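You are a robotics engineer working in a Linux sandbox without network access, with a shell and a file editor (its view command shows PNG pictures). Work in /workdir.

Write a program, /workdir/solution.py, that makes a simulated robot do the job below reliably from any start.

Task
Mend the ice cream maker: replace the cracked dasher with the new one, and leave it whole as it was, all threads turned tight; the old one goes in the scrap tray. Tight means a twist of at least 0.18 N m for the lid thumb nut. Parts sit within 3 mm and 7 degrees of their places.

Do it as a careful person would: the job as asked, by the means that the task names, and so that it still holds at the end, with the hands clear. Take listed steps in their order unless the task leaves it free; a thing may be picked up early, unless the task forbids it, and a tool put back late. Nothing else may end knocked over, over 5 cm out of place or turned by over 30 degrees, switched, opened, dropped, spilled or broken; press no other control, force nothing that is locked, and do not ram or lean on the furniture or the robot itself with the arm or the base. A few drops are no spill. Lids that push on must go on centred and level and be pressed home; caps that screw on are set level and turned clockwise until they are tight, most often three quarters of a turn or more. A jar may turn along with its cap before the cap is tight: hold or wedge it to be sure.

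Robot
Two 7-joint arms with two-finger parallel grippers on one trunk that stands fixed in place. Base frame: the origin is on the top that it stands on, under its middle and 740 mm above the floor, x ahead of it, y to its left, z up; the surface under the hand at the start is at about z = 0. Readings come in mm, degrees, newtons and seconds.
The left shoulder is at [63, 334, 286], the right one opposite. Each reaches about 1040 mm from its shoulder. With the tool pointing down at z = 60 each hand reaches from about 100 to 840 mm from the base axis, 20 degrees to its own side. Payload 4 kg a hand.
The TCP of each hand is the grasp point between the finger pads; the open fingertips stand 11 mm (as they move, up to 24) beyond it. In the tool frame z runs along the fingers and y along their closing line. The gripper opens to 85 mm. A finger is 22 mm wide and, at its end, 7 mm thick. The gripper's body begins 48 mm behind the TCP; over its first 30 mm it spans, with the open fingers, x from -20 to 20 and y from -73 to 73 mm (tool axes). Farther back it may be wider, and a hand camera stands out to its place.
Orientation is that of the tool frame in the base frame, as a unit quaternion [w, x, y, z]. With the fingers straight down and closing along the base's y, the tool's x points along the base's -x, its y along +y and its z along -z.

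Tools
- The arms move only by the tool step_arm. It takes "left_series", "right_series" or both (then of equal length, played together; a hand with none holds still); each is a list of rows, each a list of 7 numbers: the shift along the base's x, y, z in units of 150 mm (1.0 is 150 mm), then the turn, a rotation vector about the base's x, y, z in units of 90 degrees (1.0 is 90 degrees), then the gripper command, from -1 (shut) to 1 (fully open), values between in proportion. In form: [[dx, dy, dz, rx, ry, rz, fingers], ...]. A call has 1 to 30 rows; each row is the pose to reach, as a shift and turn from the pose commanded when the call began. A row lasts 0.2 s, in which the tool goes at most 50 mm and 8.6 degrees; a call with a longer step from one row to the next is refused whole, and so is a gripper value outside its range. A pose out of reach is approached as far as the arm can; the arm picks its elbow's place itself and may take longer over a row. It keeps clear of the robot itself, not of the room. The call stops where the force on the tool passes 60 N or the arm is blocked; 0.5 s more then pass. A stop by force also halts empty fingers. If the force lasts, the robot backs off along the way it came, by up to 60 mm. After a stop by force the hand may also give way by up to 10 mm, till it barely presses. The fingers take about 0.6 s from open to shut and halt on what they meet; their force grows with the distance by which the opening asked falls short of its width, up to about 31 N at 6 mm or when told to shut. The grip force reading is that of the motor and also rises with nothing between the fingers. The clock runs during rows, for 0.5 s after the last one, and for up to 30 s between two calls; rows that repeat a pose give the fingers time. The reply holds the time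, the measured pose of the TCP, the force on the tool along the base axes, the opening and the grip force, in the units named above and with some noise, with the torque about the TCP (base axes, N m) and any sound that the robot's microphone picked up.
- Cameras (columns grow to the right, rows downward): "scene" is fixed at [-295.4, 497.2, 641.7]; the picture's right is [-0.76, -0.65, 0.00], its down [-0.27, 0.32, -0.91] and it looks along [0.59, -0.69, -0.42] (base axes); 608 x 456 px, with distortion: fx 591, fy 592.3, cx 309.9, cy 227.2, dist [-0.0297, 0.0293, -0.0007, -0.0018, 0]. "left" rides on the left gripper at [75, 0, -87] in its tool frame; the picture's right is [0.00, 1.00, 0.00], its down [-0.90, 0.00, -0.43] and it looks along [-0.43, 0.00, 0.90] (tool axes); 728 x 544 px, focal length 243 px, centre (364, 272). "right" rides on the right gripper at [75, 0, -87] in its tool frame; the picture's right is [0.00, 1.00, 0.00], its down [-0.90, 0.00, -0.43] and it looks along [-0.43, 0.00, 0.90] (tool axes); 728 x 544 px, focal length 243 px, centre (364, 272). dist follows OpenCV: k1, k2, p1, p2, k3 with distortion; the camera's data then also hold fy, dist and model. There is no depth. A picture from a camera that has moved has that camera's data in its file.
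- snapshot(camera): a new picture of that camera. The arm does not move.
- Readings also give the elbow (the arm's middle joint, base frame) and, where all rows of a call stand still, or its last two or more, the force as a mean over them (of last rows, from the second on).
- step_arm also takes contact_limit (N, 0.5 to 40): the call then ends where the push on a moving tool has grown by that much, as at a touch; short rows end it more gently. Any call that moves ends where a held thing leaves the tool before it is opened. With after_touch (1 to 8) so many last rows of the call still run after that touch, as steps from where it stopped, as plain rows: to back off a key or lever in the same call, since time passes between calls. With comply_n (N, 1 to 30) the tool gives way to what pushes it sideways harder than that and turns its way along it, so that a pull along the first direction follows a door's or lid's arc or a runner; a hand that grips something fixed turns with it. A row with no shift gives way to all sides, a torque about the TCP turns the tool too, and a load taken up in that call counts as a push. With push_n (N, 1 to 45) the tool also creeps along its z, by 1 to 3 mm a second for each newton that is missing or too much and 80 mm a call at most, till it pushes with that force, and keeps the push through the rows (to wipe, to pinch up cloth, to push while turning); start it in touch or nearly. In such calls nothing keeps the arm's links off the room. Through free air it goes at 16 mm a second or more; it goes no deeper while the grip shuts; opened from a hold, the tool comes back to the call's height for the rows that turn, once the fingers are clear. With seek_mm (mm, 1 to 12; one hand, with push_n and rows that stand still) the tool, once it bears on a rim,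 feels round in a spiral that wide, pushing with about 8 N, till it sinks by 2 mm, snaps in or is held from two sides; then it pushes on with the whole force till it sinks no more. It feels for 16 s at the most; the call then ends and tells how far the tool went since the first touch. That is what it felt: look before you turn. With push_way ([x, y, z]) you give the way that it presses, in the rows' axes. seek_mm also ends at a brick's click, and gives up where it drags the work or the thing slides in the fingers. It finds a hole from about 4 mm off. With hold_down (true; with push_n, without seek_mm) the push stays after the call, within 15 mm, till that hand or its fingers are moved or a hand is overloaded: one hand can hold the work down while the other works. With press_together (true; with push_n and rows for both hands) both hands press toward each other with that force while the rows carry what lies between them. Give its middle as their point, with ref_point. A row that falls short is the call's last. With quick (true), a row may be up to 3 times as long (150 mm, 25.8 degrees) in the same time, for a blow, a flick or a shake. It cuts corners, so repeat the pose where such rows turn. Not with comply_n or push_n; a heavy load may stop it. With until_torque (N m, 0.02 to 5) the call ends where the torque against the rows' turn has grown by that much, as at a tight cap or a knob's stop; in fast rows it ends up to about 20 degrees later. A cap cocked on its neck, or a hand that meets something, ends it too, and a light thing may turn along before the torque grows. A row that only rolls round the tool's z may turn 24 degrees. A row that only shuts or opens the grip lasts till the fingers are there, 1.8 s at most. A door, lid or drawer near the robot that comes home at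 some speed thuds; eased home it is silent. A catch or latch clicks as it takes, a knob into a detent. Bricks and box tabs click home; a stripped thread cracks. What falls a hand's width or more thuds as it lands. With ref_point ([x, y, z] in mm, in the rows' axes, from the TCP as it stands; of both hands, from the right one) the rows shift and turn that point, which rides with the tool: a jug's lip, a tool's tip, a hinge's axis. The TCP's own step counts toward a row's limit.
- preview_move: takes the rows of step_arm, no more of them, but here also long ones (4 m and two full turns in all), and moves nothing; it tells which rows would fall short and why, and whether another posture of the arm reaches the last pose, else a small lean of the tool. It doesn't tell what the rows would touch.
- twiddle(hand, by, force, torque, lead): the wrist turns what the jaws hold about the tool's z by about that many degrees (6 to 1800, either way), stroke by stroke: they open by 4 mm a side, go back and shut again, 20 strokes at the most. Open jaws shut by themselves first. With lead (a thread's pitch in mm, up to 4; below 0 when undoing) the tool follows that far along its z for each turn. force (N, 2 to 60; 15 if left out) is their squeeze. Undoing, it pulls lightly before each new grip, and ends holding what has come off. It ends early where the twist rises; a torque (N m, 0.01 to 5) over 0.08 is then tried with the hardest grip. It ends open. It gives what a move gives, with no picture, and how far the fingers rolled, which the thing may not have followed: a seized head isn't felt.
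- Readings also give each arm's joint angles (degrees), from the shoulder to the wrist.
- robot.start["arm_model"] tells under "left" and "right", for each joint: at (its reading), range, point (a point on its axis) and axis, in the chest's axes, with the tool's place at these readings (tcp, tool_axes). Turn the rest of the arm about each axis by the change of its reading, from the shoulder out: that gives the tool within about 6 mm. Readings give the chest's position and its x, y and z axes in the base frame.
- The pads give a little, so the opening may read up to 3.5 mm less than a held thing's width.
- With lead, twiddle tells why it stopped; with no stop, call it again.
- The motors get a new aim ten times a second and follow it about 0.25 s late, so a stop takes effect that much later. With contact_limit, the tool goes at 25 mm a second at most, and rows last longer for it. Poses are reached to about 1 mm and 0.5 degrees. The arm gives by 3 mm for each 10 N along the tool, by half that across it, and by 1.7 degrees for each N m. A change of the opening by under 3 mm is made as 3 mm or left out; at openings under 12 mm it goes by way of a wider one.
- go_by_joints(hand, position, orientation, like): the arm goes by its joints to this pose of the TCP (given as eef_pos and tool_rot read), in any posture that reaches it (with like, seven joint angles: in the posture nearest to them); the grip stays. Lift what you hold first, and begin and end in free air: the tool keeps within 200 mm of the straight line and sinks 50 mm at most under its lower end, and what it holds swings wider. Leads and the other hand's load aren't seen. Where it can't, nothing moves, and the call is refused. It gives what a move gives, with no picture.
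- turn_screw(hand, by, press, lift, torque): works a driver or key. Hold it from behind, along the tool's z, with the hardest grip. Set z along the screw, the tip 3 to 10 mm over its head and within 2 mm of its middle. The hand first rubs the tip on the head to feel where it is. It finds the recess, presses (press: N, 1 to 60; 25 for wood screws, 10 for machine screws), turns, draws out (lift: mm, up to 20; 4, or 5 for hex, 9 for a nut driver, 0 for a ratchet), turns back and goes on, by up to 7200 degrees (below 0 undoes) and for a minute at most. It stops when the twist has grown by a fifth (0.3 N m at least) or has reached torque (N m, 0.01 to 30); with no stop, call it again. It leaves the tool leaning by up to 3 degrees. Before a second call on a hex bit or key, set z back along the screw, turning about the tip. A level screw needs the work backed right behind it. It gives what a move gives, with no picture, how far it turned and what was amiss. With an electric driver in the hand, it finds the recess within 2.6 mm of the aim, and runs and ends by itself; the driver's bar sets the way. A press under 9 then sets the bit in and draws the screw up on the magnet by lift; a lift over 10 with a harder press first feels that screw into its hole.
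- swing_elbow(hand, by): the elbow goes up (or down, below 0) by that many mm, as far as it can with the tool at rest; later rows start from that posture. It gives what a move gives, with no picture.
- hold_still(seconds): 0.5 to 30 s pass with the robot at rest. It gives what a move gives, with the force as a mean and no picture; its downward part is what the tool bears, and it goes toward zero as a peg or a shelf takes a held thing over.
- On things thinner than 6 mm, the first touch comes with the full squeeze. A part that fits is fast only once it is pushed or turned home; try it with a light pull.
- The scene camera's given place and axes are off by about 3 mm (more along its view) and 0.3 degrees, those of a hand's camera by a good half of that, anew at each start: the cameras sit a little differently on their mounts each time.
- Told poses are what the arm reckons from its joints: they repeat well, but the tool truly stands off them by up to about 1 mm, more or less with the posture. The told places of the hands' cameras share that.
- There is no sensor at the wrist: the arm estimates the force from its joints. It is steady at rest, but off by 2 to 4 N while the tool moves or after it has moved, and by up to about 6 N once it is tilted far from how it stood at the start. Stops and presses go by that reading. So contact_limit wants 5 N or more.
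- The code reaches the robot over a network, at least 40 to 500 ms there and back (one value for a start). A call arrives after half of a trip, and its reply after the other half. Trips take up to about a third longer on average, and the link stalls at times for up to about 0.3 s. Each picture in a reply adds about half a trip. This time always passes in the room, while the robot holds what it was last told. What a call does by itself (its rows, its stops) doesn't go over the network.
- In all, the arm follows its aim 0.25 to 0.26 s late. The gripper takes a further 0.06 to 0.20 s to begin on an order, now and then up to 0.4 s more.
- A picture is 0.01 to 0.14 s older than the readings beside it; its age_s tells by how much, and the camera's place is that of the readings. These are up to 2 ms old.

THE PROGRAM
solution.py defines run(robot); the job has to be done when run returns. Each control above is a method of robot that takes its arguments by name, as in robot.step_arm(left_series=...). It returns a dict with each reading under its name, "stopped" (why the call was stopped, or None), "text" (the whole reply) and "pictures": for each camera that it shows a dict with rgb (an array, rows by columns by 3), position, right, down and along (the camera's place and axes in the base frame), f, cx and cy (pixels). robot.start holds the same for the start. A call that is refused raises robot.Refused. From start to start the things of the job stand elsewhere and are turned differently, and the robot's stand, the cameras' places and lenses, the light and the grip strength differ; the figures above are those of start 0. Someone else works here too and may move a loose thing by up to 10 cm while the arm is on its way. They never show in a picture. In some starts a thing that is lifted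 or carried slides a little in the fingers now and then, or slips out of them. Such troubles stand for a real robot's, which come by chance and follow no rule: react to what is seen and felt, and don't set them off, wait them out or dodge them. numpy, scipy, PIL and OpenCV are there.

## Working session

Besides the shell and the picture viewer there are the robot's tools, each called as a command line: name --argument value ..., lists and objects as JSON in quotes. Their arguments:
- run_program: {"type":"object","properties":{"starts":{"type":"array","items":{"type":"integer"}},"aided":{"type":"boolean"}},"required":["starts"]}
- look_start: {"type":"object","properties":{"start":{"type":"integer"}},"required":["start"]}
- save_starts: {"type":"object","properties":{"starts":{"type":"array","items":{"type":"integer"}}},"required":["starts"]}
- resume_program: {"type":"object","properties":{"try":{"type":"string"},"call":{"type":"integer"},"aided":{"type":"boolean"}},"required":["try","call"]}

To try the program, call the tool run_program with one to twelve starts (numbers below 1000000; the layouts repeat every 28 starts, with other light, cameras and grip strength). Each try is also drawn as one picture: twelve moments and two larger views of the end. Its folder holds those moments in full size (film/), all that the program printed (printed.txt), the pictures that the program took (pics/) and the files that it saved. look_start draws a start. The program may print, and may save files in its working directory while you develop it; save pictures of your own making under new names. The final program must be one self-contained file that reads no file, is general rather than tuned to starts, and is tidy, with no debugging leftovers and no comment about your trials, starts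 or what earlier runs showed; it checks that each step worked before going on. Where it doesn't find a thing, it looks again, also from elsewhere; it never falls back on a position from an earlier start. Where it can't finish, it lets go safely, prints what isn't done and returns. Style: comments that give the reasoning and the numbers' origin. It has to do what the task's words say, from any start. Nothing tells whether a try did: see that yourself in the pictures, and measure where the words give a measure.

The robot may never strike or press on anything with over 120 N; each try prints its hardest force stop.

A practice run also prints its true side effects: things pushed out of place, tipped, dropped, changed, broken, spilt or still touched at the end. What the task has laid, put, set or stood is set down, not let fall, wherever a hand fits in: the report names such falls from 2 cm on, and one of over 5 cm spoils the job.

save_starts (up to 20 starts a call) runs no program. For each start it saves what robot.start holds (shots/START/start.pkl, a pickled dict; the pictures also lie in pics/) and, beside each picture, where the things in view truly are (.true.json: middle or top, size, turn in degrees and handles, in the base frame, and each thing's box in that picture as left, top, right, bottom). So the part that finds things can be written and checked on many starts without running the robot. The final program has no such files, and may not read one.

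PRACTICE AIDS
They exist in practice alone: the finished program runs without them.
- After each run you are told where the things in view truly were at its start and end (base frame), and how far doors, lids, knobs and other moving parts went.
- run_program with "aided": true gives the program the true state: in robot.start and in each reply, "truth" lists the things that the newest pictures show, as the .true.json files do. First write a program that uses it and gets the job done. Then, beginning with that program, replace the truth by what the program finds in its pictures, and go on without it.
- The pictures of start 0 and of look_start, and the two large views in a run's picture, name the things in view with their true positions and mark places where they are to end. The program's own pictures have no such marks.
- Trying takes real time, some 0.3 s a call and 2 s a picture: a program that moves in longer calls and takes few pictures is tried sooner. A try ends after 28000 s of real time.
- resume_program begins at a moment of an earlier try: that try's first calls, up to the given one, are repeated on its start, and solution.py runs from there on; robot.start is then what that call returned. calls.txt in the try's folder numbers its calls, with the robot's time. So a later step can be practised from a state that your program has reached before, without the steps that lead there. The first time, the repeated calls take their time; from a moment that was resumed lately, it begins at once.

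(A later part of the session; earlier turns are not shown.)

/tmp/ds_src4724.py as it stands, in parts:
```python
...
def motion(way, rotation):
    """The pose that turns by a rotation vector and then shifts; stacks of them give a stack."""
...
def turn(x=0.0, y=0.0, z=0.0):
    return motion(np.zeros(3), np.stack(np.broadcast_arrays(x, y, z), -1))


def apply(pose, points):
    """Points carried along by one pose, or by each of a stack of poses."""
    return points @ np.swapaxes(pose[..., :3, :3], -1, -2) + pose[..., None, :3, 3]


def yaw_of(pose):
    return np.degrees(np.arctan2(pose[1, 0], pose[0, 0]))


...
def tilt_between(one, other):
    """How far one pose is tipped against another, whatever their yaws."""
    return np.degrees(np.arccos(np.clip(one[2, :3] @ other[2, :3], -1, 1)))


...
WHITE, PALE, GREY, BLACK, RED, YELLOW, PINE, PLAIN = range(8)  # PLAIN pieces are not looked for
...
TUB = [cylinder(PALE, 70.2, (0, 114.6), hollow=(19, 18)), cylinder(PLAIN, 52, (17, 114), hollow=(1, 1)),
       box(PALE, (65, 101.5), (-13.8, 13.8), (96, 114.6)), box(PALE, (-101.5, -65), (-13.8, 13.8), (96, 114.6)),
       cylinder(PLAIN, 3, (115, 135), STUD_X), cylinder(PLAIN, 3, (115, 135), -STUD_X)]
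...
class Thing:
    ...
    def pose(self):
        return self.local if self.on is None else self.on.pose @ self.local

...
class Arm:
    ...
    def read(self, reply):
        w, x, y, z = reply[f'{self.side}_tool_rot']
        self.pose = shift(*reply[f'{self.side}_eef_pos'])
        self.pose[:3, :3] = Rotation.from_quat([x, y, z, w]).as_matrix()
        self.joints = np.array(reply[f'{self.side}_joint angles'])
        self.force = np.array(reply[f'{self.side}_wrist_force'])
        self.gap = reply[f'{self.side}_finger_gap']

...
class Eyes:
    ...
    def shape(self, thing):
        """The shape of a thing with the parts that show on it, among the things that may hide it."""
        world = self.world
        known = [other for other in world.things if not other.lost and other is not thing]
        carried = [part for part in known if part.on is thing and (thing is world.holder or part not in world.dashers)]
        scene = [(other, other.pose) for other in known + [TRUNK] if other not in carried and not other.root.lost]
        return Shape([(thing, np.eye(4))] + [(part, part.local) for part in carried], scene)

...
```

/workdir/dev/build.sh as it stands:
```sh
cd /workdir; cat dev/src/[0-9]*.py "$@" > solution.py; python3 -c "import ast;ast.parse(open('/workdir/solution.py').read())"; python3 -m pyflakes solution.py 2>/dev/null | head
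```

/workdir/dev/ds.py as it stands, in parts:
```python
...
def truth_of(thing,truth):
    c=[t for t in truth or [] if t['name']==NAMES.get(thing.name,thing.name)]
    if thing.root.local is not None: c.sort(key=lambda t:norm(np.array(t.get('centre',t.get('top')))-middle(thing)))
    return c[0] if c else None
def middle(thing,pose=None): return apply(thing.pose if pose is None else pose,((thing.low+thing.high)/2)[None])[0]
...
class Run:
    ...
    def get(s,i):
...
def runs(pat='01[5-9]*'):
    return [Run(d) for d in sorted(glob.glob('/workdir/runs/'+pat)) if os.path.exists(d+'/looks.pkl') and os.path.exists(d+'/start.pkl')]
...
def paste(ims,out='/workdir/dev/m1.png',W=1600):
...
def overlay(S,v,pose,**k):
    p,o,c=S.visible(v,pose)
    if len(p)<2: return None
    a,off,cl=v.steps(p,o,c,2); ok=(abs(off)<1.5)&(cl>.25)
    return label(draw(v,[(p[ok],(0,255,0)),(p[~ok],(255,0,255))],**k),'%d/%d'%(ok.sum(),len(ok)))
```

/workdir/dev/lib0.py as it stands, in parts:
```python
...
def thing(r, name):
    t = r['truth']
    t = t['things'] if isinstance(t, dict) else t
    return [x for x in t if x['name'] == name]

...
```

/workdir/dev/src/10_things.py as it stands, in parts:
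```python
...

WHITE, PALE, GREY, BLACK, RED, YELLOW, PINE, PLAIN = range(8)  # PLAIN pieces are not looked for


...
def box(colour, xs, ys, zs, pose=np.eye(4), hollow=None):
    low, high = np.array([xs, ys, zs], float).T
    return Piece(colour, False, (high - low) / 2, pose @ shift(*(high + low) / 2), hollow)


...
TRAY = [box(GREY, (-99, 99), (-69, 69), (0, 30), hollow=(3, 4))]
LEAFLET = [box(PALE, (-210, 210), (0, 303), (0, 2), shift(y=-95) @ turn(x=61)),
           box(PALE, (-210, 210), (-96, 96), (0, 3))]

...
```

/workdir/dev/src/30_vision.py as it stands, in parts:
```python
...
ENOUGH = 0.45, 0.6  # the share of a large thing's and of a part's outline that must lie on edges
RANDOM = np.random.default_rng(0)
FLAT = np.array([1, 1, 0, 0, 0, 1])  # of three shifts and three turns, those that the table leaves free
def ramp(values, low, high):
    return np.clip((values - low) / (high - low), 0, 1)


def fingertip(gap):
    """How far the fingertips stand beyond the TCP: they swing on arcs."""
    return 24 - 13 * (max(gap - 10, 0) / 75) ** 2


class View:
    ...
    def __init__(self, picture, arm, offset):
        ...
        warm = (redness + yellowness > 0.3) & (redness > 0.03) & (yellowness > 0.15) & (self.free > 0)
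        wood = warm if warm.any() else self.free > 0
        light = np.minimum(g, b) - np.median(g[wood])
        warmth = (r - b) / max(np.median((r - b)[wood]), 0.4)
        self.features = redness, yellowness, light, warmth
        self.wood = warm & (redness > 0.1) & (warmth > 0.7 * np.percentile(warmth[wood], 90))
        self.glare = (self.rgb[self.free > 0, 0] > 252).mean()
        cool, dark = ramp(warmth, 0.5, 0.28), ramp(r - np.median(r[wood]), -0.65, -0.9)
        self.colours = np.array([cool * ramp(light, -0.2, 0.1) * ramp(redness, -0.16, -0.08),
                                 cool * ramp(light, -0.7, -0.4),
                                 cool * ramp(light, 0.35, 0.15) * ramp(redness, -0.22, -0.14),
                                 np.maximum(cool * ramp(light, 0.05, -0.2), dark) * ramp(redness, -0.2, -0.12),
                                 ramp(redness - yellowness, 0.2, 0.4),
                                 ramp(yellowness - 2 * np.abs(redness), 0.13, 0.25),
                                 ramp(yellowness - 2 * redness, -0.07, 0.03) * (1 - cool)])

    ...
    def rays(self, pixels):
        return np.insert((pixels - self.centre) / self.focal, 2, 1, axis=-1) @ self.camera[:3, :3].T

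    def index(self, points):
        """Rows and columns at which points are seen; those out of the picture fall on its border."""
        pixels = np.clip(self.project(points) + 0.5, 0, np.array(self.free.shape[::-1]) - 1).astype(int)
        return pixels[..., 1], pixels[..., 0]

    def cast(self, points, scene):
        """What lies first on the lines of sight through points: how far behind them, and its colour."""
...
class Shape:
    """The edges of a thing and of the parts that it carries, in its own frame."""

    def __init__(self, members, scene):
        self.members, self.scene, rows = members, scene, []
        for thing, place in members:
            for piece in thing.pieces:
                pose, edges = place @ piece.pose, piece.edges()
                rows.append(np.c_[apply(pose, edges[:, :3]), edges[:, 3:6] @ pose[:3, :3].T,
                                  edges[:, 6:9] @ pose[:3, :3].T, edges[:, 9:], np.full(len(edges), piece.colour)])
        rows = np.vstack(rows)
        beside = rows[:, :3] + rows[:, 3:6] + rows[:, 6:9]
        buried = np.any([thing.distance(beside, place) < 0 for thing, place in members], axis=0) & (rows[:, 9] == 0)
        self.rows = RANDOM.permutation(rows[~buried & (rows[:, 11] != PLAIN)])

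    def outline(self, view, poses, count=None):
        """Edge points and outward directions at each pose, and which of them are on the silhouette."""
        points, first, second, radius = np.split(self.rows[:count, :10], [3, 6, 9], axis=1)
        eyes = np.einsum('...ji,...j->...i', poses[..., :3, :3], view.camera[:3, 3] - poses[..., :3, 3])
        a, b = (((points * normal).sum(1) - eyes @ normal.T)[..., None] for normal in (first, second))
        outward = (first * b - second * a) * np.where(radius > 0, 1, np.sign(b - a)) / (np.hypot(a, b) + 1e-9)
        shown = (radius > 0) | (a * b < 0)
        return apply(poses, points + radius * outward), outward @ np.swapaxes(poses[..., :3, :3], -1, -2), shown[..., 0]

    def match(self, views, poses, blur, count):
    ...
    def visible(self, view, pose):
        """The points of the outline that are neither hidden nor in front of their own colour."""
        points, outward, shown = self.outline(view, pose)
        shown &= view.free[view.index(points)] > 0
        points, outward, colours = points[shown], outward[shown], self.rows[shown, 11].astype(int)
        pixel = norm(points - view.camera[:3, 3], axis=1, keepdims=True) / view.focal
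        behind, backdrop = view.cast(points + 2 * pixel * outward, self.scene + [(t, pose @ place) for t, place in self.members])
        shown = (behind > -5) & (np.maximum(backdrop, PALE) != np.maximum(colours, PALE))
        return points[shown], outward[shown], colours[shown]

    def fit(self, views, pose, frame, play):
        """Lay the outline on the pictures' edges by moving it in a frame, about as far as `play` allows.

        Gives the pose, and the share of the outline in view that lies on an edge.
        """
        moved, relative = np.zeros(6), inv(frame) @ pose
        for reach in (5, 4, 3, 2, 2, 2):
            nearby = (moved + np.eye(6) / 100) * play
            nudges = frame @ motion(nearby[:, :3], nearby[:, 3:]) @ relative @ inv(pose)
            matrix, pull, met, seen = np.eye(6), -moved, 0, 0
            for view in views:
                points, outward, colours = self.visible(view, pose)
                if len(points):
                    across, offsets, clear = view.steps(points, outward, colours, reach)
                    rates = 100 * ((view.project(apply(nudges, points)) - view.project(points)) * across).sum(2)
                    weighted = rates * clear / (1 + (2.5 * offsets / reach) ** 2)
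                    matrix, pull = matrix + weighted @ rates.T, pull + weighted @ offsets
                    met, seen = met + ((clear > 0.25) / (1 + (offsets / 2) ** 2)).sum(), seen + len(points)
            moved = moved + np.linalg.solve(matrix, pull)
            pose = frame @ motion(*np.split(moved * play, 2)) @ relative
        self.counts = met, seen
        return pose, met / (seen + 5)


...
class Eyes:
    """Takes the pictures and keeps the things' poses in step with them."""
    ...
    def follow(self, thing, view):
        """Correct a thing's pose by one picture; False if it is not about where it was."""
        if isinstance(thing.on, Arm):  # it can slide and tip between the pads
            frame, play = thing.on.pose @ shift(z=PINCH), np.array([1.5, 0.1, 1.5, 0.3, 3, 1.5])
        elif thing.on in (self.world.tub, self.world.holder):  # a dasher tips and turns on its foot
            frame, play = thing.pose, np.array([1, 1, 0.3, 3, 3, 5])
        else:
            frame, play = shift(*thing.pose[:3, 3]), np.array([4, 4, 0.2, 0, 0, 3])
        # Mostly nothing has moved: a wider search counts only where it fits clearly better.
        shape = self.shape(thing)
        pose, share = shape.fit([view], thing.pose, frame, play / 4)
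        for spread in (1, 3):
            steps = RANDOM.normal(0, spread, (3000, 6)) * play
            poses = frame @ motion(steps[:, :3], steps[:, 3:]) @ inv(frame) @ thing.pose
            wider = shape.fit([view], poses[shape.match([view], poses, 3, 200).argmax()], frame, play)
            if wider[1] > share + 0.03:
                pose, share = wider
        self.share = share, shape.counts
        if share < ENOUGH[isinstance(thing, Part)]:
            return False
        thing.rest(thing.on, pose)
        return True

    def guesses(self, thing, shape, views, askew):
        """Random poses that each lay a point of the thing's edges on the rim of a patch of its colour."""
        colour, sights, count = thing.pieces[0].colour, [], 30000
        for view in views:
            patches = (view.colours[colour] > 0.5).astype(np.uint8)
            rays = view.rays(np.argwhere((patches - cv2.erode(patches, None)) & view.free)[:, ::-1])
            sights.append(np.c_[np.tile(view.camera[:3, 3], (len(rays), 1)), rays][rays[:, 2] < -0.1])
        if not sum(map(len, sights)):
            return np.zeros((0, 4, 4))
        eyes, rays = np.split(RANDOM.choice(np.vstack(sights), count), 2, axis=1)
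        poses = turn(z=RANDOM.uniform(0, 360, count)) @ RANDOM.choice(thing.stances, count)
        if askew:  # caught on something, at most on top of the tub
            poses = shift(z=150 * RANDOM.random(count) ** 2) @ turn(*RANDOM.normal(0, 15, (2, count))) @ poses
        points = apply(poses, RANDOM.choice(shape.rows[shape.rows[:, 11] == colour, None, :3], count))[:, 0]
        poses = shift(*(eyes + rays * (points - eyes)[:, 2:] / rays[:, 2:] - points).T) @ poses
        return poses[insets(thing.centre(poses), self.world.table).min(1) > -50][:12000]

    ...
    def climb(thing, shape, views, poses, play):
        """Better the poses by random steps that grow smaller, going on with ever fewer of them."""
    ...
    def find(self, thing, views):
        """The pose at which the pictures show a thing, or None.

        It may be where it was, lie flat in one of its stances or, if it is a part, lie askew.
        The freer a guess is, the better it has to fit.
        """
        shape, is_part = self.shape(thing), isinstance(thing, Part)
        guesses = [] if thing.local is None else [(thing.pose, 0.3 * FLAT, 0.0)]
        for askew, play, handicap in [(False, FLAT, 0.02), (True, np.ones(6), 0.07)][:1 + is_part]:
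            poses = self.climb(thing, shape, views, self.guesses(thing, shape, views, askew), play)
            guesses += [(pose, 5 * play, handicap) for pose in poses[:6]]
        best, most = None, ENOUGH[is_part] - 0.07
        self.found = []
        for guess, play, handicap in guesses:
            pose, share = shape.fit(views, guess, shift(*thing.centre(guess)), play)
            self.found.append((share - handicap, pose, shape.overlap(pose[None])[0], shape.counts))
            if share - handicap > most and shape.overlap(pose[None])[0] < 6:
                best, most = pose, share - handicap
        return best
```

View /workdir/dev/m1.png

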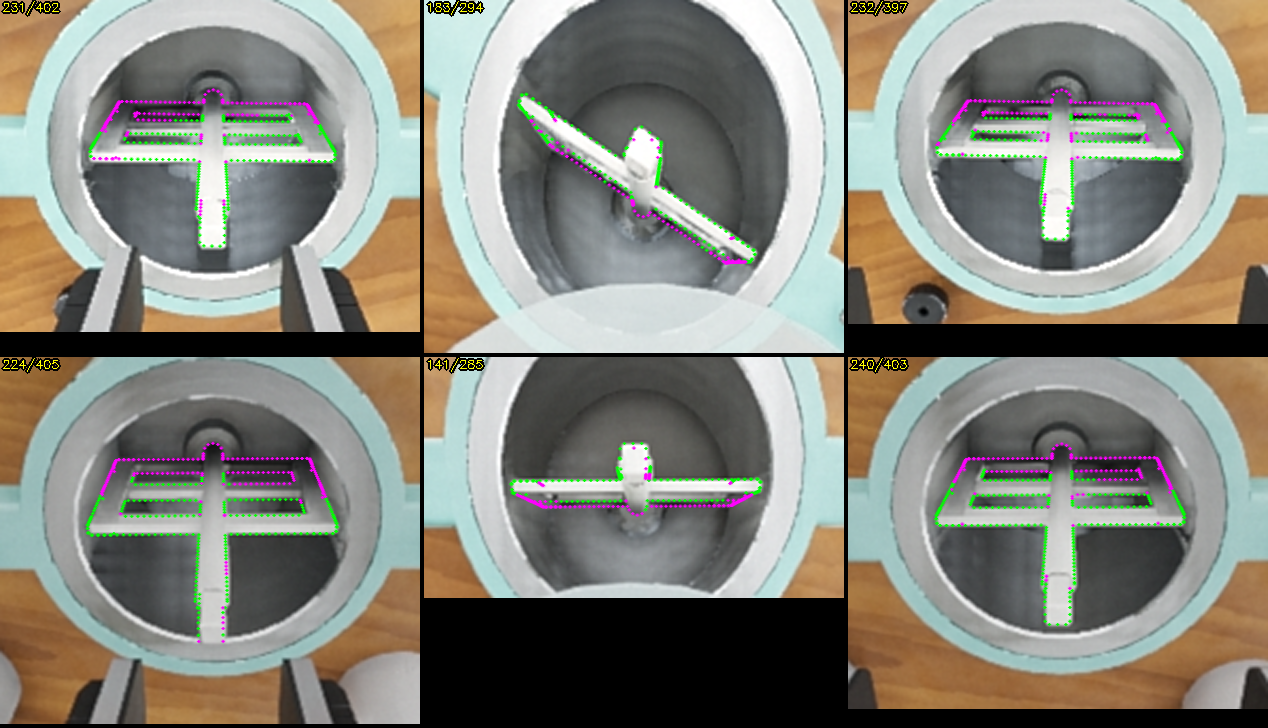

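```bash
cd /workdir/dev; python3 - <<'E'
import re
p='src/30_vision.py'; s=open(p).read()
s=s.replace('''    """The edges of a thing and of the parts that it carries, in its own frame."""

    def __init__(self, members, scene):
        self.members, self.scene, rows = members, scene, []
''','''    """The edges of a thing and of the parts that it carries, in its own frame."""

    def __init__(self, members, scene):
        self.members, self.scene, rows = members, scene, []
        self.cans = [pose[:2, 3] for thing, pose in scene if thing.pieces is TUB]
''')
s=s.replace('''        shown = (radius > 0) | (a * b < 0)
        return apply(poses, points + radius * outward), outward @ np.swapaxes(poses[..., :3, :3], -1, -2), shown[..., 0]
''','''        points, shown = apply(poses, points + radius * outward), ((radius > 0) | (a * b < 0))[..., 0]
        for can in self.cans:  # deep in the can, white looks as grey as the steel
            lit = (points[..., 2] > 80) | (norm(points[..., :2] - can, axis=-1) > 52)
            shown &= lit | (self.rows[:count, 11] != WHITE)
        return points, outward @ np.swapaxes(poses[..., :3, :3], -1, -2), shown
''')
s=s.replace("np.array([1, 1, 0.3, 3, 3, 5])","np.array([0.4, 0.4, 0.3, 3, 3, 5])")
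open(p,'w').write(s)
E
cat > t1.py <<'E'
exec(open('/workdir/dev/ds.py').read())
for R in runs('0[12][90]*'):
    for i,l in enumerate(R.looks):
        if l['state']['new dasher'][0]!='tub' or l['state']['lid'][0]=='tub': continue
        w,v,a=R.get(i); E=Eyes(None,w); t=truth_of(w.new,l['truth'])
        if not t or norm(np.array(t['centre'])[:2]-v.camera[:2,3])>200: continue
        E.follow(w.tub,v); w.new.on=w.tub; w.new.local=w.new.seat
        ok=E.follow(w.new,v)
        print(R.name,i,l['where'][:22],ok,'%.2f'%E.share[0],int(E.share[1][1]),np.array(t['centre'])-middle(w.new),'tilt',t['tilt'],'%.1f'%tilt_between(w.new.pose,np.eye(4)),'yaw %.1f'%((t['yaw']-yaw_of(w.new.pose)+90)%180-90))
E
python3 t1.py | awk '{k=$1; c[k]++; if (c[k]<=5) print}' | cut -c1-130
```

```text
019_start12 15 look<bring<insert True 0.80 180 [ 0.11 -0.53  0.09] tilt 9 9.2 yaw 0.1
019_start12 16 look<bring<insert True 0.78 177 [-0.1  -0.37 -0.72] tilt 10 9.2 yaw -0.1
019_start12 17 look<bring<insert True 0.80 177 [ 0.01 -0.38 -0.23] tilt 10 9.5 yaw -0.2
019_start12 18 look<bring<insert True 0.75 178 [-0.05 -0.24 -0.49] tilt 10 9.8 yaw -0.3
019_start12 19 look<bring<insert True 0.79 172 [-0.1  -0.29 -0.76] tilt 10 9.6 yaw -0.1
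019_start13 15 look<bring<insert True 0.81 146 [-0.72 -0.47 -0.74] tilt 0 0.1 yaw 0.4
019_start14 15 look<bring<insert True 0.87 177 [-0.5  -0.23 -0.74] tilt 0 0.1 yaw -0.2
019_start15 15 look<bring<insert True 0.84 205 [ 1.48  1.46 -0.31] tilt 0 0.6 yaw -0.0
019_start4 15 look<bring<insert True 0.87 143 [ 0.28 -0.01 -0.72] tilt 0 0.6 yaw -0.5
019_start5 15 look<bring<insert True 0.88 140 [ 0.4   0.11 -0.73] tilt 0 0.6 yaw 0.4
019_start6 15 look<bring<insert True 0.85 144 [-1.46  0.44 -0.73] tilt 0 0.7 yaw -0.5
019_start8 15 look<bring<insert True 0.88 144 [-0.74  0.05 -0.74] tilt 0 0.2 yaw 0.5
019_start9 15 look<bring<insert True 0.85 146 [-0.88  0.42 -0.74] tilt 0 0.6 yaw 0.5
020_start13 19 look<inspect<fit True 0.90 182 [-0.27 -0.52 -0.13] tilt 0 0.3 yaw 0.4
020_start13 20 look<look_at<search True 0.89 149 [-0.53 -1.21 -0.74] tilt 0 0.2 yaw 0.4
020_start13 21 look<look_at<search True 0.88 178 [ 0.87 -0.24 -0.75] tilt 0 0.6 yaw 0.5
020_start13 22 look<look_at<search True 0.80 150 [ 0.34 -0.84 -0.74] tilt 0 0.2 yaw 0.1
020_start13 23 look<look_at<search True 0.90 128 [-0.02 -1.24 -0.75] tilt 0 0.4 yaw -0.0
020_start2 19 look<inspect<fit True 0.65 186 [-0.17 -0.39 -0.74] tilt 0 0.3 yaw 0.1
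020_start2 20 look<look_at<search True 0.89 212 [-0.27 -0.65 -0.75] tilt 0 0.3 yaw 0.0
020_start2 21 look<look_at<search True 0.87 173 [ 0.54 -0.05 -0.75] tilt 0 0.4 yaw 0.1
020_start2 22 look<look_at<search True 0.85 177 [-0.1  -0.79 -0.75] tilt 0 0.3 yaw 0.1
020_start2 23 look<look_at<search True 0.67 183 [-0.25  0.37 -0.74] tilt 0 0.1 yaw 0.1
020_start5 19 look<inspect<fit True 0.91 176 [ 0.7  -0.32 -0.74] tilt 0 0.1 yaw 0.4
020_start5 21 look<bring<insert True 0.87 139 [ 0.15  0.37 -0.74] tilt 0 0.3 yaw 0.5
020_start5 24 look<inspect<approach True 0.84 175 [ 0.42 -0.13 -0.72] tilt 0 0.1 yaw 0.5
020_start5 25 look<look_at<search True 0.87 146 [ 0.03 -0.54 -0.74] tilt 0 0.3 yaw 0.4
020_start5 26 look<look_at<search True 0.91 182 [ 0.96  0.07 -0.75] tilt 0 0.3 yaw 0.4
```

```bash
cd /workdir/dev; grep -E "====|TROUBLE|LOOK|follow|find" ../runs/020_start22/log.txt | cut -c1-170 | sed -n '25,90p'; cat > t2.py <<'E'
exec(open('/workdir/dev/ds.py').read())
ims=[]
for n,I in (('020_start2',(19,23)),):
    R=Run(n)
    for i in I:
        w,v,a=R.get(i); E=Eyes(None,w); E.follow(w.tub,v); w.new.on=w.tub; w.new.local=w.new.seat; E.follow(w.new,v)
        S=E.shape(w.new)
        ims.append(overlay(S,v,w.new.pose,size=320,margin=40))
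        v.rgb=np.dstack([v.colours[WHITE]*255]*3); ims.append(overlay(S,v,w.new.pose,size=320,margin=40))
paste(ims,W=1300)
E
python3 t2.py
```

```text
109 LOOK look009.png right look<bring<set_down
      follow second thumb nut True 0.83 moved [-0.  -0.   0.1] [-0.  0.  0.] true-est [-1.1  0.   0.1] yaw -178/-134.8 tilt 0/0.1
115 LOOK look010.png right look<inspect<set_down
      follow second thumb nut True 0.84 moved [ 0.5 -0.3  0. ] [0. 0. 0.] true-est [-0.5  0.3  1. ] yaw -178/-135.0 tilt 0/0.0
==== take off the lid call 115
119 LOOK look011.png right look<inspect<approach
      follow tub True 0.90 moved [ 0.6 -0.1  0.8] [0.  0.  0.1] true-est [-0.8  0.3 -0.3] yaw -126/-126.6 tilt 0/0.0
!!!! TROUBLE the lid slipped out of the fingers
133 LOOK look012.png right look<look_at<search
135 LOOK look013.png right look<look_at<search
      find lid 0.96 [ 579.7 -628.3    3.4] true-est [ 1.5  0.5 -3.4] yaw 134/-46.3 tilt 0/0.5
137 LOOK look014.png right look<look_at<search
139 LOOK look015.png right look<look_at<search
141 LOOK look016.png right look<look_at<search
      find lid 0.85 [ 580.4 -628.6    0. ] true-est [ 0.6  0.6 -0. ] yaw 134/133.8 tilt 0/0.0
==== lay the cracked dasher in the scrap tray call 141
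145 LOOK look017.png right look<inspect<approach
      follow tub True 0.88 moved [-1.5  1.9 -0.7] [0.  0.  0.2] true-est [ 0.7 -1.6  0.3] yaw -126/-126.4 tilt 0/0.0
      follow cracked dasher True 0.90 moved [ 0.3 -0.2 -0. ] [ 0.1  0.1 -0.1] true-est [ 0.3 -1.1 -0.9] yaw -126/-126.4 tilt 0/0.2
158 LOOK look018.png right look<bring<set_down
      follow cracked dasher True 0.94 moved [-0.   0.5 -0.3] [-1.3 -3.5  0.7] true-est [-0.5  0.8 -0.9] yaw -8/-8.4 tilt 81/80.4
      follow scrap tray True 0.74 moved [-1.2 -2.   1.8] [ 0.   0.  -0.5] true-est [-0.3  1.  -1.8] yaw -100/80.4 tilt 0/0.0
164 LOOK look019.png right look<inspect<set_down
      follow scrap tray True 0.85 moved [ 0.3  0.3 -0. ] [ 0.   0.  -0.1] true-est [-0.6  0.7 -1.8] yaw -100/80.3 tilt 0/0.0
      follow cracked dasher True 0.89 moved [-0.4 -0.6 -0. ] [-0.  -0.   0.1] true-est [-1.1  0.4 -2. ] yaw -10/-9.7 tilt 90/89.9
==== put in the new dasher call 164
172 LOOK look020.png right look<inspect<approach
      follow dasher holder True 0.95 moved [-0.4 -0.2  0. ] [0. 0. 1.] true-est [-0.6  0.   0.5] yaw -125/-125.6 tilt 0/0.0
      follow new dasher True 0.96 moved [-0.1  0.   0. ] [0.  0.1 0. ] true-est [-0.6  0.1 -0.8] yaw -125/-125.6 tilt 0/0.1
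180 LOOK look021.png right look<bring<insert
      follow new dasher True 0.92 moved [-0.8  0.7  0.1] [-0.3 -0.4 -6.9] true-est [-1.1 -0.1 -1.3] yaw 47/46.6 tilt 0/0.5
      follow tub True 0.94 moved [ 2.2 -1.7 -0. ] [ 0.   0.  -0.3] true-est [-1.5  0.2  0.4] yaw -126/-126.6 tilt 0/0.0
182 LOOK look022.png right look<bring<insert
      follow new dasher True 0.92 moved [ 0.2  0.  -0.2] [ 0.  -0.1 -0.1] true-est [-0.1  0.1 -1.5] yaw -126/-126.6 tilt 0/0.1
      follow tub True 0.92 moved [-1.9  1.2 -0. ] [0. 0. 0.] true-est [ 0.4 -1.1  0.4] yaw -126/-126.6 tilt 0/0.0
!!!! TROUBLE the new dasher slipped out of the fingers
190 LOOK look023.png right look<look_at<search
192 LOOK look024.png right look<look_at<search
      find new dasher 0.32
194 LOOK look025.png right look<look_at<search
      find new dasher 0.22
197 LOOK look026.png right look<look_at<search
      find new dasher 0.85 [ 425.  -312.7    5. ] true-est [-229.2  268.4   89. ] yaw -127/-2.1 tilt 0/90.0
199 LOOK look027.png right look<look_at<search
203 LOOK look028.png right look<look_at<search
206 LOOK look029.png right look<look_at<search
      find new dasher 0.91 [ 425.2 -344.1   22. ] true-est [-234.4  146.8   80.2] yaw -127/179.2 tilt 0/96.1
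!!!! TROUBLE neither hand can lay the new dasher aside
!!!! TROUBLE neither hand can lay the new dasher aside
!!!! TROUBLE neither hand can lay the new dasher aside
!!!! TROUBLE neither hand can lay the new dasher aside
!!!! TROUBLE neither hand can lay the new dasher aside
!!!! TROUBLE neither hand can lay the new dasher aside
!!!! TROUBLE neither hand can lay the new dasher aside
!!!! TROUBLE neither hand can lay the new dasher aside
```

View /workdir/dev/m1.png

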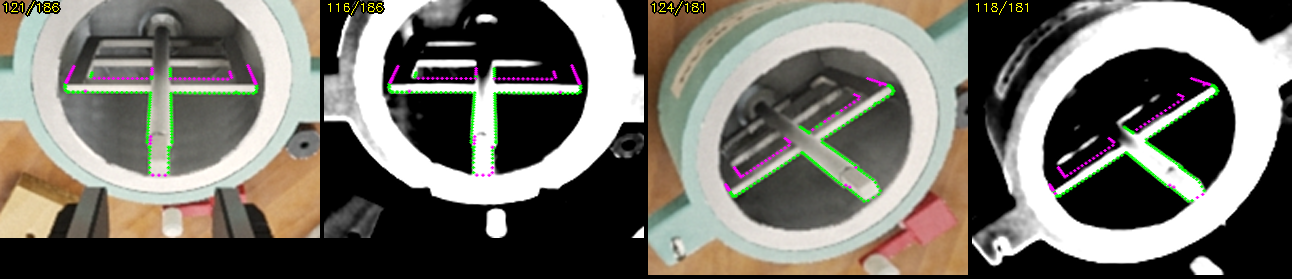

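```bash
cd /workdir/dev; sed -i 's/lit = (points\[..., 2\] > 80)/lit = (points[..., 2] > 100)/' src/30_vision.py; grep -nE "^(12[0-9]|13[0-2]|18[0-9]) " ../runs/020_start22/log.txt | cut -c1-200; cat > t2.py <<'E'
exec(open('/workdir/dev/ds.py').read())
ims=[]
R=Run('020_start22')
for I in ((24,25,26),(27,28,29)):
    V=[R.get(i)[1] for i in I]; w,v,a=R.get(I[-1]); E=Eyes(None,w); w.new.lost=True
    P=E.find(w.new,V); print(P[:3,3],sorted([(round(f[0],2),f[3][1],round(f[2],1)) for f in E.found])[::-1][:4])
    S=E.shape(w.new)
    for v in V:
        im=overlay(S,v,P,size=320,margin=60)
        if im is not None: ims.append(im)
paste(ims,W=1300)
E
python3 t2.py
```

```text
139:120 267.7 r move<approach<pick [ 193.8 -121.6  196.6] [  0.   -0.3 -66.4] f [ 1.5 -0.5  0.2] tz 0.13 gap 60.1 q [ 52   1  -5 129   0  50  56]
140:121 270.3 r feel<approach<pick [ 193.9 -121.2  151.9] [  0.   -0.3 -66.4] f [0.9 0.4 2. ] tz -0.02 gap 60.1 q [ 52   7  -6 134   1  40  55]
141:122 272.2 r jaws<grip<pick [ 193.9 -121.3  152. ] [  0.   -0.3 -66.4] f [-0.2  0.8  1.1] tz 0.02 gap 35.9 q [ 52   7  -6 134   1  40  55]
142:123 275.2 r feel<pick<lay_aside [ 193.5 -121.5  206.9] [  0.   -0.3 -66.4] f [-2.7 -0.8 -2. ] tz 0.28 gap 35.9 q [ 51   0  -6 127   0  53  56]
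143:124 276.2 r pick<lay_aside<take_off [ 193.2 -121.3  252.4] [  0.   -0.3 -66.5] f [ 0.6  1.6 -1.8] tz 0.14 gap 35.9 q [ 51  -4  -6 121   0  63  57]
144:125 277.7 r travel<go<bring [ 193.4 -121.3  292.9] [  0.   -0.3 -66.4] f [-1.3 -1.  -2.5] tz 0.12 gap 35.9 q [ 56  -7  -1 116   0  71  56]
145:126 280.4 r swing<swing<travel [ 499.  -221.2  362.6] [   0.1   -0.3 -115.6] f [-0.2  0.2 -1. ] tz -0.06 gap 35.9 q [14 19  1 73  0 88 51]
146:127 283.9 r swing<swing<travel [ 581.  -628.2  356.3] [   0.     0.  -164.8] f [-0.3 -0.5 -2.5] tz 0.01 gap 35.9 q [-30  45   1  30  -1 105  45]
147:128 287.0 r swing<travel<go [ 580.6 -628.7   97.4] [   0.     0.1 -164.8] f [-0.1  0.   0.4] tz -0.02 gap 26.9 q [-30  50   0  68   0  62  46]
149:129 289.2 r jaws<back_off<attempt [ 579.8 -629.7   95.9] [   0.     0.1 -164.8] f [ 0.5  0.5 -1.3] tz 0.17 gap 51.2 q [-30  50   0  68   0  62  46]
150:130 295.4 r feel<back_off<attempt [ 580.1 -629.8  234.7] [   0.     0.1 -164.8] f [ 0.3  0.2 -2.2] tz 0.03 gap 51.2 q [-30  43   0  55   0  81  46]
151:131 299.0 r swing<travel<go [ 471.2 -628.6  330.3] [ -0.2   0.3 135. ] f [-0.2 -0.4  0. ] tz 0.13 gap 51.2 q [-36  27   1  66  -1  86  -8]
152:132 300.4 r jaws<look_at<search [ 471.1 -628.8  330.2] [ -0.2  -0.2 135. ] f [-0.3 -0.8  0.1] tz 0.09 gap 85.3 q [-36  28   1  66  -1  87  -8]
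212:180 LOOK look021.png right look<bring<insert
215:181 410.1 r swing<travel<go [ 193.7 -119.9  286.7] [ -0.1  -9.6 150.3] f [-1.3 -0.3 -0.8] tz 0.12 gap 10.1 q [ 49  -5   3 116 -10  72 -72]
216:182 LOOK look022.png right look<bring<insert
219:183 411.7 r move<insert<fit [ 191.4 -119.3  286.4] [ -0.1  -9.6 150.3] f [-0.9 -0.4 -1.6] tz -0.02 gap 10.1 q [ 49  -5   3 116 -10  71 -73]
220:184 412.7 r move<insert<fit [ 192.3 -119.6  253.8] [ -0.1  -9.6 150.3] f [ 2.4 -0.2  0.4] tz 0.23 gap 10.1 q [ 48  -3   2 121 -10  65 -71]
221:185 416.7 r feel<insert<fit [ 192.4 -119.3  201.1] [  0.1  -9.6 150.3] f [2.  0.5 0.4] tz 0.07 gap 0.0 q [ 48   2   2 128 -12  54 -68] stopped in row 19 (right hand): the held thing left the tool;
223:186 418.1 r jaws<back_off<attempt [ 192.4 -119.3  201.1] [  0.1  -9.6 150.3] f [1.4 0.3 0.1] tz 0.05 gap 23.9 q [ 48   2   2 128 -12  53 -68]
224:187 421.6 r feel<back_off<attempt [ 192.7 -119.9  270.2] [ -0.1  -9.5 150.3] f [-0.5 -0.5 -1.5] tz 0.03 gap 23.9 q [ 48  -4   2 119 -10  68 -72]
225:188 426.5 r swing<travel<go [  82.  -118.4  329.8] [  0.1   0.1 -90. ] f [ 0.8 -0.8  0.3] tz 0.17 gap 23.9 q [ 80 -13  -2 114   0  80   7]
226:189 428.1 r jaws<look_at<search [  82.1 -118.4  329.7] [  0.1   0.1 -90. ] f [ 0.9 -0.7  0.3] tz 0.16 gap 85.3 q [ 80 -13  -2 114   0  80   7]
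[ 429.74 -184.75    5.  ] [(np.float64(0.85), 147, np.float64(0.7)), (np.float64(0.85), 144, np.float64(0.7)), (np.float64(0.85), 144, np.float64(0.7)), (np.float64(0.84), 144, np.float64(0.7))]
[ 420.73 -433.27    8.49] [(np.float64(0.84), 63, np.float64(1.0)), (np.float64(0.76), 75, np.float64(0.0)), (np.float64(0.73), 94, np.float64(1.5)), (np.float64(0.31), 220, np.float64(1.5))]
```

View /workdir/dev/m1.png

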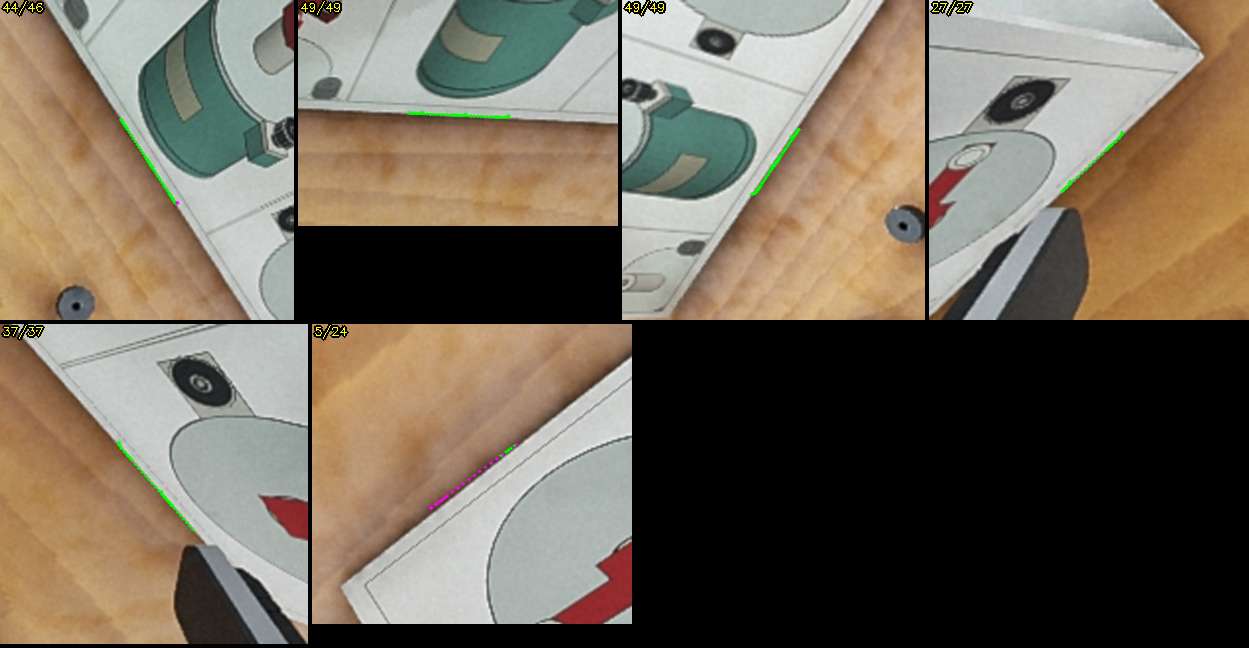

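```bash
cd /workdir/dev; python3 - <<'E'
p='src/10_things.py'; s=open(p).read()
s=s.replace('''WHITE, PALE, GREY, BLACK, RED, YELLOW, PINE, PLAIN = range(8)  # PLAIN pieces are not looked for
''','''WHITE, PALE, PRINTED, GREY, BLACK, RED, YELLOW, PINE, PLAIN = range(9)  # PLAIN pieces are not looked for
''')
s=s.replace("LEAFLET = [box(PALE, (-210, 210), (0, 303)","LEAFLET = [box(PRINTED, (-210, 210), (0, 303)")
s=s.replace("box(PALE, (-210, 210), (-96, 96)","box(PRINTED, (-210, 210), (-96, 96)")
open(p,'w').write(s)
p='src/30_vision.py'; s=open(p).read()
s=s.replace('''def fingertip(gap):''','''def stands_out(colours, backdrop):
    """Whether colours show against a backdrop. White is pale too, and the leaflet pictures every part."""
    return (np.maximum(colours, PALE) != np.maximum(backdrop, PALE)) & (backdrop != PRINTED)


def fingertip(gap):''')
s=s.replace('''        self.colours = np.array([cool * ramp(light, -0.2, 0.1) * ramp(redness, -0.16, -0.08),
                                 cool * ramp(light, -0.7, -0.4),
''','''        pale = cool * ramp(light, -0.7, -0.4)
        self.colours = np.array([cool * ramp(light, -0.2, 0.1) * ramp(redness, -0.16, -0.08), pale, pale,
''')
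s=s.replace('''        """The points of the outline that are neither hidden nor in front of their own colour."""
        points, outward, shown = self.outline(view, pose)
        shown &= view.free''','''        """The points of the outline that can show in a picture, and the number of those that cannot."""
        points, outward, shown = self.outline(view, pose)
        count = shown.sum()
        shown &= view.free''')
s=s.replace('''        shown = (behind > -5) & (np.maximum(backdrop, PALE) != np.maximum(colours, PALE))
        return points[shown], outward[shown], colours[shown]
''','''        shown = (behind > -5) & stands_out(colours, backdrop)
        return points[shown], outward[shown], colours[shown], count - shown.sum()
''')
s=s.replace('''                points, outward, colours = self.visible(view, pose)
                if len(points):''','''                points, outward, colours, hidden = self.visible(view, pose)
                seen += len(points) + hidden / 8  # else a stray edge would pass for a thing that is all but hidden
                if len(points):''')
s=s.replace('''                    met, seen = met + ((clear > 0.25) / (1 + (offsets / 2) ** 2)).sum(), seen + len(points)
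''','''                    met += ((clear > 0.25) / (1 + (offsets / 2) ** 2)).sum()
''')
s=s.replace('''            sights.append(np.c_[np.tile(view.camera[:3, 3], (len(rays), 1)), rays][rays[:, 2] < -0.1])
''','''            eyes = np.tile(view.camera[:3, 3], (len(rays), 1))
            unexplained = stands_out(colour, view.cast(eyes + rays, shape.scene)[1])
            sights.append(np.c_[eyes, rays][unexplained & (rays[:, 2] < -0.1)])
''')
old=s[s.index("        It may be where it was, lie flat"):s.index("        best, most = None, ENOUGH[is_part] - 0.07")]
new='''        It may be where it was or lie flat in one of its stances; a part may also have dropped onto
        the machine or lie askew. The freer a guess is, the better it has to fit.
        """
        shape, is_part = self.shape(thing), isinstance(thing, Part)
        kinds = [(self.guesses(thing, shape, views, False), FLAT, 0.02)]
        if is_part:
            steps = RANDOM.normal(0, (3, 3, 8, 5, 5, 180), (3000, 6))
            seats = self.world.tub.pose @ thing.seat @ motion(steps[:, :3], steps[:, 3:] * (1, 1, 0)) @ turn(z=steps[:, 5])
            kinds += [(seats, np.ones(6) / 2, 0.04), (self.guesses(thing, shape, views, True), np.ones(6), 0.07)]
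        guesses = [] if thing.local is None else [(thing.pose, 0.3 * FLAT, 0.0)]
        for poses, play, handicap in kinds:
            guesses += [(pose, 5 * play, handicap) for pose in self.climb(thing, shape, views, poses, play)[:6]]
'''
s=s.replace(old,new)
open(p,'w').write(s)
p='ds.py'; s=open(p).read()
s=s.replace("p,o,c=S.visible(v,pose)","p,o,c,_=S.visible(v,pose)")
open(p,'w').write(s)
E
python3 t1.py | awk '{k=$1; c[k]++; if (c[k]<=3) print}' | cut -c1-130; cat tfol.py tfol2.py two.sh tfind.py
```

```text
019_start12 15 look<bring<insert True 0.81 125 [ 0.12 -0.39  0.08] tilt 9 9.1 yaw 0.1
019_start12 16 look<bring<insert True 0.82 123 [-0.19 -0.2  -0.05] tilt 10 9.4 yaw -0.1
019_start12 17 look<bring<insert True 0.81 122 [ 0.05 -0.35 -0.89] tilt 10 9.5 yaw -0.2
019_start13 15 look<bring<insert True 0.83 119 [-0.65 -0.46 -0.75] tilt 0 0.1 yaw 0.4
019_start14 15 look<bring<insert True 0.85 134 [-0.55 -0.18 -0.74] tilt 0 0.0 yaw -0.2
019_start15 15 look<bring<insert True 0.82 109 [ 1.48  1.54 -0.31] tilt 0 0.5 yaw -0.0
019_start4 15 look<bring<insert True 0.88 116 [ 0.37 -0.03 -0.72] tilt 0 0.5 yaw -0.4
019_start5 15 look<bring<insert True 0.88 109 [ 0.47  0.1  -0.74] tilt 0 0.5 yaw 0.4
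019_start6 15 look<bring<insert True 0.88 110 [-1.42  0.36 -0.73] tilt 0 0.6 yaw -0.5
019_start8 15 look<bring<insert True 0.89 105 [-0.65  0.06 -0.74] tilt 0 0.2 yaw 0.5
019_start9 15 look<bring<insert True 0.88 118 [-0.8   0.41 -0.74] tilt 0 0.6 yaw 0.5
020_start13 19 look<inspect<fit True 0.88 120 [-0.15 -0.53 -0.14] tilt 0 0.4 yaw 0.5
020_start13 20 look<look_at<search True 0.90 104 [-0.43 -1.16 -0.75] tilt 0 0.2 yaw 0.3
020_start13 21 look<look_at<search True 0.90 118 [ 1.   -0.18 -0.75] tilt 0 0.6 yaw 0.5
020_start2 19 look<inspect<fit True 0.83 125 [-0.12 -0.44 -0.74] tilt 0 0.3 yaw 0.1
020_start2 20 look<look_at<search True 0.89 139 [-0.23 -0.73 -0.75] tilt 0 0.3 yaw -0.1
020_start2 21 look<look_at<search True 0.86 109 [ 0.65 -0.13 -0.75] tilt 0 0.5 yaw -0.1
020_start5 19 look<inspect<fit True 0.89 122 [ 0.77 -0.34 -0.75] tilt 0 0.1 yaw 0.3
020_start5 21 look<bring<insert True 0.89 108 [ 0.23  0.37 -0.74] tilt 0 0.2 yaw 0.5
020_start5 24 look<inspect<approach True 0.87 124 [ 0.47 -0.14 -0.73] tilt 0 0.2 yaw 0.5
exec(open('/workdir/dev/ds.py').read())
k=int(sys.argv[1]); out=[]
for r in runs()[k::2]:
    for i,l in enumerate(r.looks):
        if i<2 or 'recover' in l['where']: continue
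        w,v,a=r.get(i); E=Eyes(None,w); part=[p for p in w.parts if p.name in l['step']][0]; off='take off' in l['step'] or 'lay' in l['step']
        if a.load: L=[part]+([w.tray] if part is w.old else [] if off else [w.tub])
        else: L=[part.root]+([part] if part in(w.old,w.new) else [])
        for t in L:
            P=t.pose.copy(); ok=E.follow(t,v); F=a.pose@shift(z=PINCH) if t is a.load else P
            d=difference(np.eye(4),inv(F)@t.pose@inv(P)@F)
            if t is not a.load: d=(turn(z=-yaw_of(a.pose))[:3,:3]@F[:3,:3]@d[0],d[1])
            out.append((('off ' if off else 'on ')+part.name[-10:]+(' held' if a.load else ' appr')+': '+t.name[-6:],r.name,i,E.share[0],E.share[1][1],np.r_[d]))
pickle.dump(out,open('/tmp/fol%d.pkl'%k,'wb'))
import pickle,numpy as np
np.set_printoptions(suppress=True,precision=1,linewidth=220,floatmode='fixed')
O=sum([pickle.load(open('/tmp/fol%d.pkl'%k,'rb')) for k in(0,1)],[])
for key in dict.fromkeys(o[0] for o in O):
    X=[o for o in O if o[0]==key]; D=np.array([o[5] for o in X]); m=np.median(D,0)
    print('%-28s n%2d share %.2f seen %3d'%(key,len(X),np.median([o[3] for o in X]),np.median([o[4] for o in X])),'med',m,'sd',1.48*np.median(abs(D-m),0))
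    for o in X:
        if o[3]<.6 or abs(o[5]-m)[:3].max()>1.8 or abs(o[5]-m)[3:5].max()>3: print('       ',o[1],o[2],'%.2f'%o[3],o[4],o[5])
export OMP_NUM_THREADS=1 OPENBLAS_NUM_THREADS=1; f=$1; shift
python3 $f 0 "$@" > /tmp/a.txt 2>&1 & python3 $f 1 "$@" > /tmp/b.txt 2>&1; wait; cat /tmp/a.txt /tmp/b.txt
exec(open('/workdir/dev/ds.py').read())
k=int(sys.argv[1])
for r in runs(sys.argv[2] if len(sys.argv)>2 else '01[5-9]*')[k::2]:
    V=r.start_views()+[r.get(i)[1] for i in (0,1)]; T=r.get(1)[0]; w=World(); w.table=table_outline(V); E=Eyes(None,w); o=[]; t0=time.time()
    for t,tt in zip(w.bases,T.bases):
        sh,p=E.find(t,V)
        if p is None: o.append('NONE'); continue
        t.local=p; t.lost=False; d=difference(tt.pose,p)
        rival=max([s for s,q in E.found if norm((q-p)[:3,3])>20],default=0)
        o.append('%s %.2f/%.2f (%4.1f %4.1f %4.1f)'%(t.name[-4:],sh,rival,*d[0][:2],d[1][2] if t in(w.tub,w.leaflet) else (d[1][2]+90)%180-90))
    print('%-11s'%r.name,*o,'%.0fs'%(time.time()-t0),flush=True)
```

```bash
cd /workdir/dev; python3 - <<'E'
s=open('tfind.py').read()
s=s.replace("sh,p=E.find(t,V)","p=E.find(t,[v for v in V if v.glare<.15] or V)").replace("t.local=p;","sh=max(f[0] for f in E.found if f[1] is p); t.local=p;").replace("[s for s,q in E.found if","[s for s,q,*_ in E.found if")
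open('tfind.py','w').write(s)
E
bash build.sh dev/log.py; (bash two.sh tfol.py; python3 tfol2.py > /tmp/fol.txt; bash two.sh tfind.py > /tmp/find.txt) > /dev/null 2>&1 &
```

```text
(no output)
```

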